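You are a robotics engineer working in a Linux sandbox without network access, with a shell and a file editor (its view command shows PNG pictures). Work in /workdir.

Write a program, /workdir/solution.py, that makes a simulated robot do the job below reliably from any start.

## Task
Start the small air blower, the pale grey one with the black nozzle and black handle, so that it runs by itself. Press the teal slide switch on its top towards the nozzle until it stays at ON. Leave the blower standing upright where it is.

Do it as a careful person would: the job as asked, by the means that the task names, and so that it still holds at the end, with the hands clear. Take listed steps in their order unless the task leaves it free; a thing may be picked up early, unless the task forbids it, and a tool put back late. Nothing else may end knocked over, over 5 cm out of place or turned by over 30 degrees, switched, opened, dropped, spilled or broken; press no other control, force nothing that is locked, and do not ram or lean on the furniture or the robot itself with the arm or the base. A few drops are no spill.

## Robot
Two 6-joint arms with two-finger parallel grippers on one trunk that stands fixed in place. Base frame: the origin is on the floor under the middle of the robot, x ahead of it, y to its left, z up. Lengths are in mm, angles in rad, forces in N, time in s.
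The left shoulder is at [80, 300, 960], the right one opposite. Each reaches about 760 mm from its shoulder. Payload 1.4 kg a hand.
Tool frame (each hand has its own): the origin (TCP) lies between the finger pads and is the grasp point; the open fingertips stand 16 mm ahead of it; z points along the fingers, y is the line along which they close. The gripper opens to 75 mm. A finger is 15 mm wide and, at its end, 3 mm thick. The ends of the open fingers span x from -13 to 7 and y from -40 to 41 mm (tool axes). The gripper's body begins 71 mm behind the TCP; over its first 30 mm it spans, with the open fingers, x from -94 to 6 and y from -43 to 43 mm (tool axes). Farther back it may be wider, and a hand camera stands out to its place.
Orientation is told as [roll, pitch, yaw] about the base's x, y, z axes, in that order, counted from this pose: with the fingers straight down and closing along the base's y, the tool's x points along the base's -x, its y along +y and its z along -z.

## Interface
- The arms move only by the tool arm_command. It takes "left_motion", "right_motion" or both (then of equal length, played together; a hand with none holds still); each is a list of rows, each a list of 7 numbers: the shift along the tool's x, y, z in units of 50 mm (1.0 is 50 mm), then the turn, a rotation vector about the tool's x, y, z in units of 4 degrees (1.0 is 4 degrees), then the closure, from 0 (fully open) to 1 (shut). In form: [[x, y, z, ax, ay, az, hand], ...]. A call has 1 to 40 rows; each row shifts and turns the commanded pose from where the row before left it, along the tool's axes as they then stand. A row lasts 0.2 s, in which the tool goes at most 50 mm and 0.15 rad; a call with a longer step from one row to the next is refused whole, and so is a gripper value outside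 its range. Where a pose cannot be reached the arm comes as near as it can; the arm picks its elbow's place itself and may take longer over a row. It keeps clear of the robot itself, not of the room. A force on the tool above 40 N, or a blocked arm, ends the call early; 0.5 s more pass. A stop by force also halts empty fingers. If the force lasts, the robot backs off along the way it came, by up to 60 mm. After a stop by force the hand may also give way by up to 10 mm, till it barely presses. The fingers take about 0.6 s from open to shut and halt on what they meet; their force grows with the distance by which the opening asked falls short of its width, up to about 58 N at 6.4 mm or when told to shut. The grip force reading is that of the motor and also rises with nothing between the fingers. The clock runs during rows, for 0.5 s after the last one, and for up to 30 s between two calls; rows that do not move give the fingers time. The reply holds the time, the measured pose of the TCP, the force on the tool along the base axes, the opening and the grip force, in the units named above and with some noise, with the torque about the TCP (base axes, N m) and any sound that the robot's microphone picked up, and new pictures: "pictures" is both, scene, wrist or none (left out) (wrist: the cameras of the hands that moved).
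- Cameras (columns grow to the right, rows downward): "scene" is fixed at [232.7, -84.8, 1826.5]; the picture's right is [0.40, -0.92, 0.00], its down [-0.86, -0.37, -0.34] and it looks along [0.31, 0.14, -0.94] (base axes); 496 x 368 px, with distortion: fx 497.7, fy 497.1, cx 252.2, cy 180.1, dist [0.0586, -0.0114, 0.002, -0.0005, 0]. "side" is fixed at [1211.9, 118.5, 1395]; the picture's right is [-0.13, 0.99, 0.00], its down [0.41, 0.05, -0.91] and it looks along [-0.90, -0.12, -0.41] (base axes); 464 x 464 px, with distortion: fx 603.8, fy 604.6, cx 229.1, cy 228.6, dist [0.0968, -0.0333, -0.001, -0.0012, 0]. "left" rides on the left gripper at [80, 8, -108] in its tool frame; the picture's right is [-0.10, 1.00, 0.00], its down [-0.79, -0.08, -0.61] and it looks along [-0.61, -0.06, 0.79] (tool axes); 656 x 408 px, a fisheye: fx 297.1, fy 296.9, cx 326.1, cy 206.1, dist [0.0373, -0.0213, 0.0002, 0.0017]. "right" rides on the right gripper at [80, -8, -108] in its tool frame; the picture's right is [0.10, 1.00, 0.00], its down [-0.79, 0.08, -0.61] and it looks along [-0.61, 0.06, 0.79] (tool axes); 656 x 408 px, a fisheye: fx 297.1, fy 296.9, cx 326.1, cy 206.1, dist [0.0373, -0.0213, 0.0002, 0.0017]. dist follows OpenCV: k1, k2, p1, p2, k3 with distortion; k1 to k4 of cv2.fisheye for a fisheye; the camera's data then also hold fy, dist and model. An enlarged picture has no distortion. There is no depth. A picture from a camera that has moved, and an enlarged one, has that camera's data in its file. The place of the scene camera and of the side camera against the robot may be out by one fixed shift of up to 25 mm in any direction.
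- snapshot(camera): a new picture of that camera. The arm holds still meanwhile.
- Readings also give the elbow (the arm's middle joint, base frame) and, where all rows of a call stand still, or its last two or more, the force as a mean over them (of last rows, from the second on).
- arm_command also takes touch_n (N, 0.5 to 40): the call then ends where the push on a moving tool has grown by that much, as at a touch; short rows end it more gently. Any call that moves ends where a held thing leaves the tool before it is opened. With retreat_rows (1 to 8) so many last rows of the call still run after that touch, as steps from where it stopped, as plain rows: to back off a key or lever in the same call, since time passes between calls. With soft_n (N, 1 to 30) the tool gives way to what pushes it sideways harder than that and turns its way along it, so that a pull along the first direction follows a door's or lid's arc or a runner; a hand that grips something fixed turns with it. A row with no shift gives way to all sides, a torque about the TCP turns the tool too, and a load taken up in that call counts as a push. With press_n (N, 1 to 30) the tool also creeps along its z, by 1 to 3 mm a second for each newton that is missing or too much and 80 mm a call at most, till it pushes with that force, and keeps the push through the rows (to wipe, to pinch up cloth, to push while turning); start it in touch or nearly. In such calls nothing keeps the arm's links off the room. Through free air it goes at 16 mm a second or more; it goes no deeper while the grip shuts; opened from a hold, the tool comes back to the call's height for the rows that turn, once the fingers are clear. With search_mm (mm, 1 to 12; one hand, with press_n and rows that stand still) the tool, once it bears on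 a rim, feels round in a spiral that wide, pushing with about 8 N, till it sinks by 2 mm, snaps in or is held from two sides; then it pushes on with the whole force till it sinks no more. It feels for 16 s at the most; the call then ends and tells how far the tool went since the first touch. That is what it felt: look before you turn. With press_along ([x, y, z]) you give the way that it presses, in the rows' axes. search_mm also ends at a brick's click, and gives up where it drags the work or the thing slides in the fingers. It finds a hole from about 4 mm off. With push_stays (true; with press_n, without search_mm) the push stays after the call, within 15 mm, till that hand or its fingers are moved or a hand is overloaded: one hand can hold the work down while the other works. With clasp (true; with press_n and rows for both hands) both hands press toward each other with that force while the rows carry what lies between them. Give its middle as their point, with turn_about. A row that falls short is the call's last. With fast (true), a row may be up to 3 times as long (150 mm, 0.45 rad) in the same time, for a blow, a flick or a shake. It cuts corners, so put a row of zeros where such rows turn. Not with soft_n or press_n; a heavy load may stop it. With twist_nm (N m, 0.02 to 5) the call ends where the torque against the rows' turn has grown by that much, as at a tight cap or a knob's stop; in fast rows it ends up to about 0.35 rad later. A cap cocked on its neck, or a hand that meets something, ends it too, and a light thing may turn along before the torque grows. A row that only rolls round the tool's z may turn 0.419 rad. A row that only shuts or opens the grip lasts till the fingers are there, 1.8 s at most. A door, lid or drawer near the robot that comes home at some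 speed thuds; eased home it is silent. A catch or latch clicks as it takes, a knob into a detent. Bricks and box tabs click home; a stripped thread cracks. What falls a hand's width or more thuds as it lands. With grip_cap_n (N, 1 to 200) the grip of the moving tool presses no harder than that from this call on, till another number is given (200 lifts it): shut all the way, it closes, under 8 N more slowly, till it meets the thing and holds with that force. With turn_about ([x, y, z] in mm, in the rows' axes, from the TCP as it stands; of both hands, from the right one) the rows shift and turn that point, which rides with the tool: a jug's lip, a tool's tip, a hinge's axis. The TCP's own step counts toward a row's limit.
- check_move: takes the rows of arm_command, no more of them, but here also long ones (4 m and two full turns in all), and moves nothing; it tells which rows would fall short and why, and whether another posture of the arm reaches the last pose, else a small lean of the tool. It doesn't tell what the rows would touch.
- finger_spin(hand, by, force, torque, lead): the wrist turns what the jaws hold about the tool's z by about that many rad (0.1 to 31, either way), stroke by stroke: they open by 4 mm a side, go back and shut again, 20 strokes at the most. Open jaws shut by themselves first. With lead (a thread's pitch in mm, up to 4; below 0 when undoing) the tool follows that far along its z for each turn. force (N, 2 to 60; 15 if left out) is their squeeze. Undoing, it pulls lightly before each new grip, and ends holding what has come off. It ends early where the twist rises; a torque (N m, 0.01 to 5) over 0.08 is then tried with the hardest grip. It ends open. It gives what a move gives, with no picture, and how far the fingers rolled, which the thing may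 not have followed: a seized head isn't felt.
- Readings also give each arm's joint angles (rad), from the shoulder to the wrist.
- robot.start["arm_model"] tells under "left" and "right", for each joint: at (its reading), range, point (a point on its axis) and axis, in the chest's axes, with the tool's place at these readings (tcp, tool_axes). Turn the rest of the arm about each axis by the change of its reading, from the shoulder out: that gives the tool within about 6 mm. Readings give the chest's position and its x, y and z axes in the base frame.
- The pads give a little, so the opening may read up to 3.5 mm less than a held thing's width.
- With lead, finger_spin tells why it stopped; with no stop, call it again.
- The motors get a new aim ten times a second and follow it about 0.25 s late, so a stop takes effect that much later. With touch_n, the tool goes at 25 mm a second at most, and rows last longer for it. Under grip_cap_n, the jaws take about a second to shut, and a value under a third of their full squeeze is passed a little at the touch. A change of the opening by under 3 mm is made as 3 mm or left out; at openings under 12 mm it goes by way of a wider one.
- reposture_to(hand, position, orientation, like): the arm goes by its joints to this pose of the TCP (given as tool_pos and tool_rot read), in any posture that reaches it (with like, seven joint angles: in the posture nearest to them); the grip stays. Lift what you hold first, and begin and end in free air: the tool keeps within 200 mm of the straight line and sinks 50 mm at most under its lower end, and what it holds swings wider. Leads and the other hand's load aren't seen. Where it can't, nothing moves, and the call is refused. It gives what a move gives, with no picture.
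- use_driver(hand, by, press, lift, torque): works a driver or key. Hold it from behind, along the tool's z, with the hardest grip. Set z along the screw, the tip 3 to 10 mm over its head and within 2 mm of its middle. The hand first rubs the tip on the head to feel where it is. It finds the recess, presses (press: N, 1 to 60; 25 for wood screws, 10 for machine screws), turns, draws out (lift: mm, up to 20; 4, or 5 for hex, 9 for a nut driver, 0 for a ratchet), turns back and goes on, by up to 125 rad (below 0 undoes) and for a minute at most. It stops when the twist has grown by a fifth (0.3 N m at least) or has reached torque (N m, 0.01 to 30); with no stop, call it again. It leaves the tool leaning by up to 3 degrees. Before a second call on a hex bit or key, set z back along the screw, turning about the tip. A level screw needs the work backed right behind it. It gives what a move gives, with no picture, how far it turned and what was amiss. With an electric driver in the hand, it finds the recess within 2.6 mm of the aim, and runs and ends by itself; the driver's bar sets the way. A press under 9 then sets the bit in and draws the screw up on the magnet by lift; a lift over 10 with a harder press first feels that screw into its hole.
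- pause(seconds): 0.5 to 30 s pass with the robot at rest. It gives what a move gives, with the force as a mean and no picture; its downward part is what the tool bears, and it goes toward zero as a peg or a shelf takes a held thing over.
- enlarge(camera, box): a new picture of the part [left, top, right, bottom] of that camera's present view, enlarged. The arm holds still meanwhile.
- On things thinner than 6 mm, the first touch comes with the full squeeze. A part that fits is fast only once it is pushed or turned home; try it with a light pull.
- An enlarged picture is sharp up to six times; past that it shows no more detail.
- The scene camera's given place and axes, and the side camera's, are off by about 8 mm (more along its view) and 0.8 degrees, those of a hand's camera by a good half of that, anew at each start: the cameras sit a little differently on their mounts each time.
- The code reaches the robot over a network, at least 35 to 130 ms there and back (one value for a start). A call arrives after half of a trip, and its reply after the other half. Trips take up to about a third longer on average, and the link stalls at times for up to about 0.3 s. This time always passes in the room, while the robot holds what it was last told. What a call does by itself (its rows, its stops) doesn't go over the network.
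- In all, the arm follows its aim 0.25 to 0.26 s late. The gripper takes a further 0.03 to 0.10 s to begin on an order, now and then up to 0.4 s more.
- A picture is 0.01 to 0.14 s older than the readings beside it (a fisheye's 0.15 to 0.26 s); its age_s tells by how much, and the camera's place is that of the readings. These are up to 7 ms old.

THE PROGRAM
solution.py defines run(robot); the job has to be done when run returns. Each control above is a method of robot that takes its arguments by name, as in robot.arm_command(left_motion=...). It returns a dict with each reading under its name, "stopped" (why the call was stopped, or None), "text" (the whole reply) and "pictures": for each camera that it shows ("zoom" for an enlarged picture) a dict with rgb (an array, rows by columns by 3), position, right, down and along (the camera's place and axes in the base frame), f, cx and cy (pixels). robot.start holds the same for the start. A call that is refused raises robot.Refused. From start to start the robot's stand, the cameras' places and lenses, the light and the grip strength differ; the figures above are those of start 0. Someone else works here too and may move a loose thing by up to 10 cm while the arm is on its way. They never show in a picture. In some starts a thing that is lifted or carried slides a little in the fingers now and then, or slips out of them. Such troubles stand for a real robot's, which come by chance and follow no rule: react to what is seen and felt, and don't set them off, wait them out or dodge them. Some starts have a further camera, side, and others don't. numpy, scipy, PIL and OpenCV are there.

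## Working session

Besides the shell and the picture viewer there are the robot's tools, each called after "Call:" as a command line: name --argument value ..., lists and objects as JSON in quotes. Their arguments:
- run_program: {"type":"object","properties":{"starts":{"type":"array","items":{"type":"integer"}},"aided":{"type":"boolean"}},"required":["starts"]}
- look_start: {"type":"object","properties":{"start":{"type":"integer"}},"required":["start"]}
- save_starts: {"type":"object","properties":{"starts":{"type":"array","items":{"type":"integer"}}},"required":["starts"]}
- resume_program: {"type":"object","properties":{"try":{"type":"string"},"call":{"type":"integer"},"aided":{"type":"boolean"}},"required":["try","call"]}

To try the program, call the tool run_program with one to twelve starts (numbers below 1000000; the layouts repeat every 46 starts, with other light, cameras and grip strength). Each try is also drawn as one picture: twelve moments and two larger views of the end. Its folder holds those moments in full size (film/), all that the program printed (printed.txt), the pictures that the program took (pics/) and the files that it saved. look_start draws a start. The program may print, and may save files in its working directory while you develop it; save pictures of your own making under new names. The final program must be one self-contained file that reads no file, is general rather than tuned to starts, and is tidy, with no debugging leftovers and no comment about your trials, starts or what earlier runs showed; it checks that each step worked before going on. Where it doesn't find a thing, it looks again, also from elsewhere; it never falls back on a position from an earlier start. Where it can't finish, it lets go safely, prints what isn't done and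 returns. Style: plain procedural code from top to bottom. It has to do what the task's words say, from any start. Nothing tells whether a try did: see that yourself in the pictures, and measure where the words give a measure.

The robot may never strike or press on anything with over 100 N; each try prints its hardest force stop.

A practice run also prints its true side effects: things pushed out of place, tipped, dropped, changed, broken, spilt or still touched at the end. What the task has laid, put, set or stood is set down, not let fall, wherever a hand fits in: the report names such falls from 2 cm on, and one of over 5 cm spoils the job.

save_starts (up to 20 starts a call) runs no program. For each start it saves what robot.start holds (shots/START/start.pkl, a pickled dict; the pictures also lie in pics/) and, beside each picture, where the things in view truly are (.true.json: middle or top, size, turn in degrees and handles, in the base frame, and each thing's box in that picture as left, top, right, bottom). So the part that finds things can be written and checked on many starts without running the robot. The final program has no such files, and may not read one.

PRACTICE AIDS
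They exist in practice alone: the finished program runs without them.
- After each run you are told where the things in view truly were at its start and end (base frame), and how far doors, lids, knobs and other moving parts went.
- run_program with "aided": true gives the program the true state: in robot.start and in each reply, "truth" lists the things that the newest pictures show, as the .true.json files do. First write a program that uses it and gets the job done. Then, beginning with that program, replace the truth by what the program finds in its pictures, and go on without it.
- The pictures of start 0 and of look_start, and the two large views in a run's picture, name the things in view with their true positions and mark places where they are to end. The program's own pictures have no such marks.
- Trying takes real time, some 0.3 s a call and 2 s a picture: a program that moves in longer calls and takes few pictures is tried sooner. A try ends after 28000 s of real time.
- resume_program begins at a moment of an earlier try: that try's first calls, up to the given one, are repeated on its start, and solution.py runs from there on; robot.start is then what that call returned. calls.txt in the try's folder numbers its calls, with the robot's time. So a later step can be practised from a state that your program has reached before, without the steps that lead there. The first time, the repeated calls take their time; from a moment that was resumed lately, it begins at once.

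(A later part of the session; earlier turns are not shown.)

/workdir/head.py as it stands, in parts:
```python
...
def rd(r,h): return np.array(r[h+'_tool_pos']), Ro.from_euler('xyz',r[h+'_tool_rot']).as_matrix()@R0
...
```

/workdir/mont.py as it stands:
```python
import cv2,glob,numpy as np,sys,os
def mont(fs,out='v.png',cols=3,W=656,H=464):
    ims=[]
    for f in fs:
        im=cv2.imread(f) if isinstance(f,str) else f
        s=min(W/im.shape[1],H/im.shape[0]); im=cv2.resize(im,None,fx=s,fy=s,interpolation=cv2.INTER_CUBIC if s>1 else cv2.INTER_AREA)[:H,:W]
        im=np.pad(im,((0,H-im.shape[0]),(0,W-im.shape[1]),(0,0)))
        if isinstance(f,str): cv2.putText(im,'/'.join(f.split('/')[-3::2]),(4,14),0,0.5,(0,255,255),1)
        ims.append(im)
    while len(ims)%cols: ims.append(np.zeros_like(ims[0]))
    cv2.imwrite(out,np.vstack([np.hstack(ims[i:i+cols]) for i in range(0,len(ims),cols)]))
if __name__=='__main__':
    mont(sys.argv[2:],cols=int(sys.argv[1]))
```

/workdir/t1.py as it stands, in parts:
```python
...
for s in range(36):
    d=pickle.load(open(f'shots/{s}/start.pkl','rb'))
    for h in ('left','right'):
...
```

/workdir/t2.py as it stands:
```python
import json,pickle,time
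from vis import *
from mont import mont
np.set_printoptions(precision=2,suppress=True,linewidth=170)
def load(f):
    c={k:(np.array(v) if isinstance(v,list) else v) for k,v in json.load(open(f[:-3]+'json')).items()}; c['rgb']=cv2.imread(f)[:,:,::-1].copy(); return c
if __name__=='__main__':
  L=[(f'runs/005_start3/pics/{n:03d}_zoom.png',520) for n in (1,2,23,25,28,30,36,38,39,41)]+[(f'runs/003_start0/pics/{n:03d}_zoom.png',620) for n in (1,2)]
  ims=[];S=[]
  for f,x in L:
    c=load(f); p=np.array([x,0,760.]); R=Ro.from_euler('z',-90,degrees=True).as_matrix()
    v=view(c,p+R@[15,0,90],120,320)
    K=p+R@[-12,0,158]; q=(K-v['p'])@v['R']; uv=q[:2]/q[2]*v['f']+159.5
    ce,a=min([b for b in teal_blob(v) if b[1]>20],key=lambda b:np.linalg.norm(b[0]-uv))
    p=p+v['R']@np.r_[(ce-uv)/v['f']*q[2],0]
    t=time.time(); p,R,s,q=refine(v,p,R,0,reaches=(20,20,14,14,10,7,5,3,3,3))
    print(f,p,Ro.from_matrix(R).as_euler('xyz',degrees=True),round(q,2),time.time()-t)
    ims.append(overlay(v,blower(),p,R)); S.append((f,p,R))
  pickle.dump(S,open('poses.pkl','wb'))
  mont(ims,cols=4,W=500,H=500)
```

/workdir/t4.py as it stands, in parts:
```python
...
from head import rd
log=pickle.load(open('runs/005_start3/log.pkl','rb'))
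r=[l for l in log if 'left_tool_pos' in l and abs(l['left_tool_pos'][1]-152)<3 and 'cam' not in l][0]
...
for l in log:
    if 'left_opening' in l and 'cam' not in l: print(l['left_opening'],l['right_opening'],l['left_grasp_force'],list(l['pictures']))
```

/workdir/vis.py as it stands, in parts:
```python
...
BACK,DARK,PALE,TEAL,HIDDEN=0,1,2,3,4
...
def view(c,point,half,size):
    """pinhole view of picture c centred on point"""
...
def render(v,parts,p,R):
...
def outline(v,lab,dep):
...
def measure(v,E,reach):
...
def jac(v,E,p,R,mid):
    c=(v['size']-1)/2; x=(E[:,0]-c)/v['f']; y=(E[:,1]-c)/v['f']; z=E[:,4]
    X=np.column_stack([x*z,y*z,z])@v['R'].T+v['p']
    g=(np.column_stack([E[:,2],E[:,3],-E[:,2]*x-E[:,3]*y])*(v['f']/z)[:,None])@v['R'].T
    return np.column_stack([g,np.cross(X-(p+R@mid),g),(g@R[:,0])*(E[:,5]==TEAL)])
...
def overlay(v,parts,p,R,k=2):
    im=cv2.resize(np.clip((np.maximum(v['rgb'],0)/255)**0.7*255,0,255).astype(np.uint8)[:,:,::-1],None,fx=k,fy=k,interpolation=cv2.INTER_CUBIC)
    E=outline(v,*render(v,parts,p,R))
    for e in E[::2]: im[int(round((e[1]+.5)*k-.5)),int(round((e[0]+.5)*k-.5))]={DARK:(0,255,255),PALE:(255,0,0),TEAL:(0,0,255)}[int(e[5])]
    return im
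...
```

View /workdir/v.png

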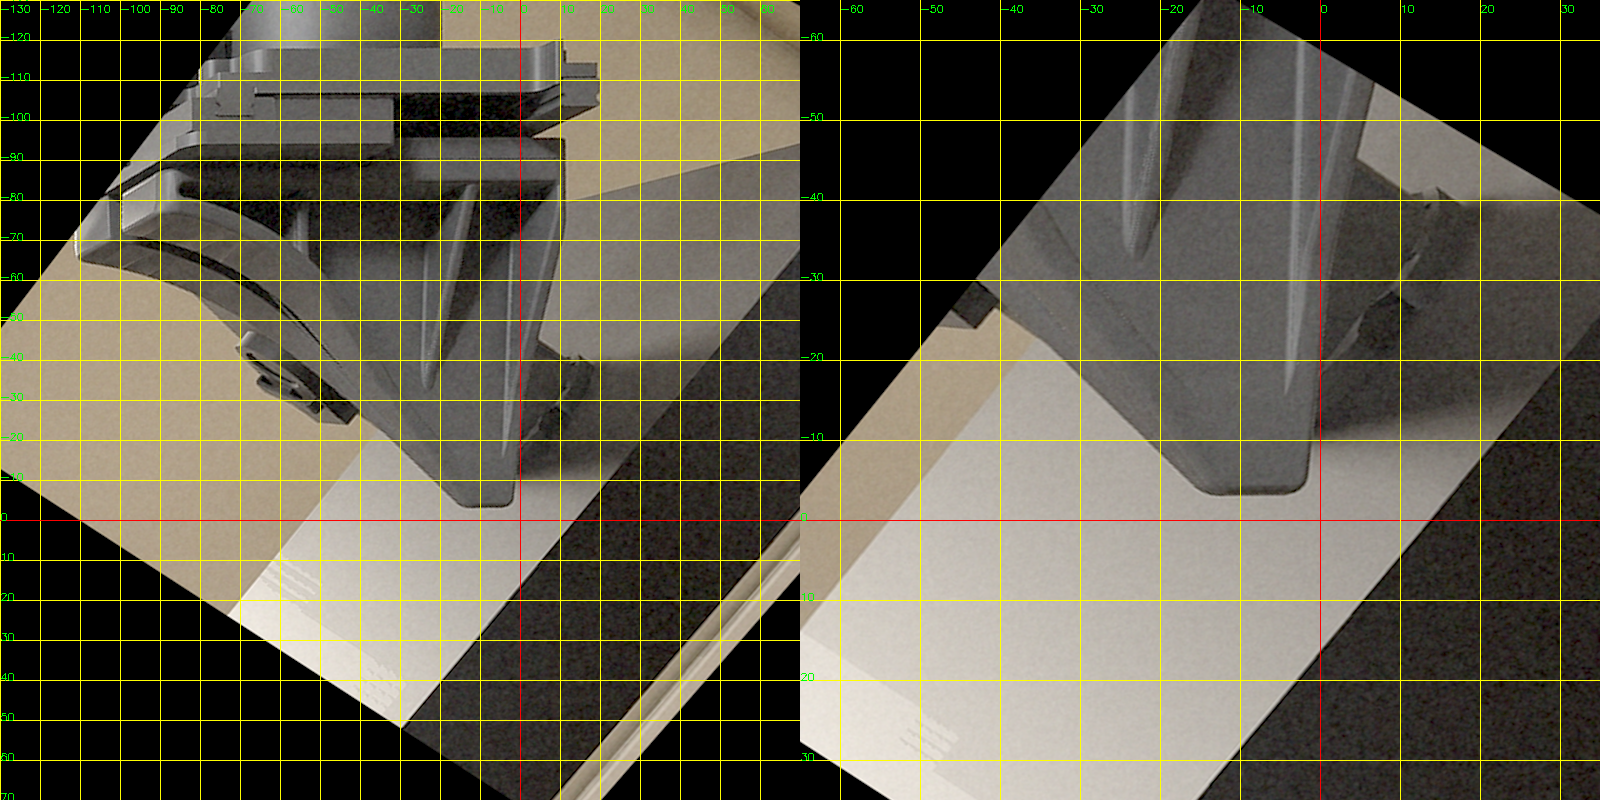

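```bash
cd /workdir; cat >> vis.py <<'E'
from scipy.spatial import ConvexHull
def hull(pts):
    pts=np.array(pts,float); e=np.unique(ConvexHull(pts).equations.round(6),axis=0)
    return e[:,:3],-e[:,3],pts
F0=dict(xc=6,zt=15,y0=0,t0=2,k=0.14,sb=0.17,rz=13,rk=0.4,rx=2,ti=0,gap=0,sf=1.04)
def fingers(opening,F=F0,L=60):
    g=type('G',(),F); parts=[]
    for side in (-1,1):
        y=opening/2+g.y0; zb=g.zt-L; xb=g.xc+g.sb*L; xf=g.xc-13-g.sf*L
        blade=[(x,y+t,g.zt) for x in (g.xc,g.xc-13) for t in (0,g.t0)]+[(x,y+t,zb) for x in (xb,xf) for t in (g.gap,g.t0+g.k*L)]
        x0=g.xc+g.sb*g.rz-g.rx
        rib=[(x,y+t,g.zt-g.rz) for x in (x0,x0-5) for t in (1.5,g.t0+g.k*g.rz)]+[(x,y+t,zb) for x in (xb-g.rx,xb-g.rx-5) for t in (5,g.t0+g.k*g.rz+g.rk*(L-g.rz))]
        parts+=[(DARK,hull(np.array(q)*[1,side,1])) for q in (blade,rib)]
    return parts
E
cat > t5.py <<'E'
from t2 import *
from head import rd
import vis
def sdf(lab,l):
    m=(lab==l).astype(np.uint8)
    d=np.where(m>0,0.5-cv2.distanceTransform(m,cv2.DIST_L2,cv2.DIST_MASK_PRECISE),cv2.distanceTransform(1-m,cv2.DIST_L2,cv2.DIST_MASK_PRECISE)-0.5)
    return cv2.GaussianBlur(d,(0,0),0.8)
def toolcam(c,r,h):
    p,R=rd(r,h); return dict(c,position=np.array([79.7,7.9 if h=='left' else -7.9,-108.1]),**{k:R.T@c[k] for k in ('right','down','along')})
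G=[]
for s in range(0,36):
    d=pickle.load(open(f'shots/{s}/start.pkl','rb'))
    for h in ('left','right'): G.append([(view(toolcam(d['pictures'][h],d,h),np.array([0,0,-5.]),70,300),74.9)])
log=pickle.load(open('runs/005_start3/log.pkl','rb'))
for h in ('left','right'):
    G.append([(view(toolcam(l['pictures']['zoom'],l['rd'],h),np.array([0,0,-5.]),50,420),l['rd'][h+'_opening']) for l in log if l.get('cam')==h and 'rd' in l])
F=dict(F0); free=['xc','zt','y0','t0','k','sb','rz','rk','gap','sf']
X=[(np.zeros(3),np.eye(3)) for g in G]; CAM=np.array([80,0,-108.])
def edges(v,o,F,p,R):
    lab,dep=render(v,fingers(o,F),p,R); E=outline(v,lab,dep)
    c=(v['size']-1)/2; Q=(np.column_stack([(E[:,0]-c)/v['f'],(E[:,1]-c)/v['f'],np.ones(len(E))])*E[:,4:5])@v['R'].T+v['p']; Q=(Q-p)@R
    return lab,E[(Q[:,2]>-30)&(Q[:,0]>-45)]
for it,reach in enumerate((20,14,8,5,3,3,3,2,2,2)):
    n=len(free); H=np.zeros((n+6*len(G),)*2); b=np.zeros(len(H)); res=[]
    for i,g in enumerate(G):
      p,R=X[i]
      for v,o in g:
        lab,E=edges(v,o,F,p,R); off,w,seen=measure(v,E,reach)
        J=np.zeros((len(E),n+6)); J[:,n:]=jac(v,E,p,R,CAM)[:,:6]
        if it>2:
          for j,k in enumerate(free):
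            dd=0.02 if k in ('k','sb','rk') else 0.05 if k=='sf' else 0.5
            if k=='rz': dd=2
            vals=[map_coordinates(sdf(render(v,fingers(o,{**F,k:F[k]+d}),p,R)[0],DARK),[E[:,1],E[:,0]],order=1) for d in (-dd,dd)]
            J[:,j]=(vals[0]-vals[1])/2/dd
        ww=w/(1+(off/(0.4*reach))**2)**2; res.append(np.median(np.abs(off)))
        ix=np.r_[:n,n+6*i:n+6*i+6]; H[np.ix_(ix,ix)]+=(J.T*ww)@J; b[ix]+=(J.T*ww)@off
      pr=np.array([1/3]*3+[1/0.005]*3)**2*4; ix=np.r_[n+6*i:n+6*i+6]
      H[ix,ix]+=pr; b[ix]-=pr*np.r_[p+R@CAM-CAM,Ro.from_matrix(R).as_rotvec()]
    H[:n,:n]+=np.eye(n)*0.5
    x=np.linalg.solve(H,b)
    for j,k in enumerate(free): F[k]+=x[j]
    for i,(p,R) in enumerate(X):
        d=x[n+6*i:n+6*i+6]; c=p+R@CAM+d[:3]; R=Ro.from_rotvec(d[3:]).as_matrix()@R; X[i]=(c-R@CAM,R)
    T=np.array([p+R@[0,0,15] -[0,0,15] for p,R in X])
    print({k:round(float(a),3) for k,a in F.items()},np.mean(res),T.mean(0),T.std(0),np.degrees([Ro.from_matrix(R).as_rotvec() for p,R in X]).std(0),flush=True)
print(np.abs(T).max(0))
ims=[overlay(v,fingers(o,F),*X[i],2) for i in (0,1,5,-1,-2) for v,o in G[i]]
mont(ims,cols=3,W=650,H=650); pickle.dump(F,open('F.pkl','wb'))
E
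time python3 t5.py
```

```text
{'xc': 6.0, 'zt': 15.0, 'y0': 0.0, 't0': 2.0, 'k': 0.14, 'sb': 0.17, 'rz': 13.0, 'rk': 0.4, 'rx': 2.0, 'ti': 0.0, 'gap': 0.0, 'sf': 1.04} 5.517332815684569 [ 0.57 -0.01 -6.09] [3.47 2.96 4.25] [0.58 0.56 0.51]
{'xc': 6.0, 'zt': 15.0, 'y0': 0.0, 't0': 2.0, 'k': 0.14, 'sb': 0.17, 'rz': 13.0, 'rk': 0.4, 'rx': 2.0, 'ti': 0.0, 'gap': 0.0, 'sf': 1.04} 2.0881022035024124 [ 0.36  0.01 -7.13] [3.88 3.03 4.52] [0.5  0.47 0.33]
{'xc': 6.0, 'zt': 15.0, 'y0': 0.0, 't0': 2.0, 'k': 0.14, 'sb': 0.17, 'rz': 13.0, 'rk': 0.4, 'rx': 2.0, 'ti': 0.0, 'gap': 0.0, 'sf': 1.04} 1.7835260945154379 [ 0.23  0.02 -7.44] [3.93 3.04 4.55] [0.5  0.33 0.29]
{'xc': 5.712, 'zt': 16.135, 'y0': -0.123, 't0': 2.456, 'k': 0.128, 'sb': 0.112, 'rz': 17.455, 'rk': 0.343, 'rx': 2.0, 'ti': 0.0, 'gap': 1.222, 'sf': 0.923} 1.3033936171142648 [ 0.62  0.03 -6.47] [4.08 3.02 4.63] [0.23 0.07 0.13]
{'xc': 5.786, 'zt': 16.52, 'y0': -0.145, 't0': 2.633, 'k': 0.127, 'sb': 0.089, 'rz': 16.955, 'rk': 0.328, 'rx': 2.0, 'ti': 0.0, 'gap': 1.256, 'sf': 0.842} 0.8412461129632086 [ 0.56  0.02 -5.52] [4.18 3.02 4.69] [0.17 0.05 0.09]
{'xc': 5.798, 'zt': 16.686, 'y0': -0.195, 't0': 2.689, 'k': 0.124, 'sb': 0.08, 'rz': 16.975, 'rk': 0.327, 'rx': 2.0, 'ti': 0.0, 'gap': 1.323, 'sf': 0.805} 0.3593477879662831 [ 0.64  0.02 -4.94] [4.21 3.01 4.72] [0.17 0.08 0.09]
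{'xc': 5.787, 'zt': 16.811, 'y0': -0.185, 't0': 2.653, 'k': 0.122, 'sb': 0.076, 'rz': 17.387, 'rk': 0.328, 'rx': 2.0, 'ti': 0.0, 'gap': 1.309, 'sf': 0.786} 0.2276361539679317 [ 0.66  0.02 -4.41] [4.23 3.01 4.76] [0.17 0.09 0.09]
{'xc': 5.773, 'zt': 16.839, 'y0': -0.155, 't0': 2.638, 'k': 0.121, 'sb': 0.074, 'rz': 17.601, 'rk': 0.329, 'rx': 2.0, 'ti': 0.0, 'gap': 1.275, 'sf': 0.778} 0.1786743265648301 [ 0.63  0.01 -4.08] [4.23 3.02 4.75] [0.16 0.09 0.09]
{'xc': 5.764, 'zt': 16.844, 'y0': -0.125, 't0': 2.632, 'k': 0.121, 'sb': 0.074, 'rz': 17.92, 'rk': 0.331, 'rx': 2.0, 'ti': 0.0, 'gap': 1.239, 'sf': 0.771} 0.1698759243083306 [ 0.59  0.02 -3.81] [4.23 3.02 4.75] [0.15 0.09 0.09]
{'xc': 5.756, 'zt': 16.831, 'y0': -0.09, 't0': 2.627, 'k': 0.12, 'sb': 0.073, 'rz': 18.081, 'rk': 0.332, 'rx': 2.0, 'ti': 0.0, 'gap': 1.195, 'sf': 0.766} 0.16631191183263674 [ 0.53  0.01 -3.57] [4.23 3.02 4.75] [0.15 0.09 0.09]
[10.91  8.97 13.01]
real	1m3.813s
user	1m11.964s
sys	0m6.061s
```

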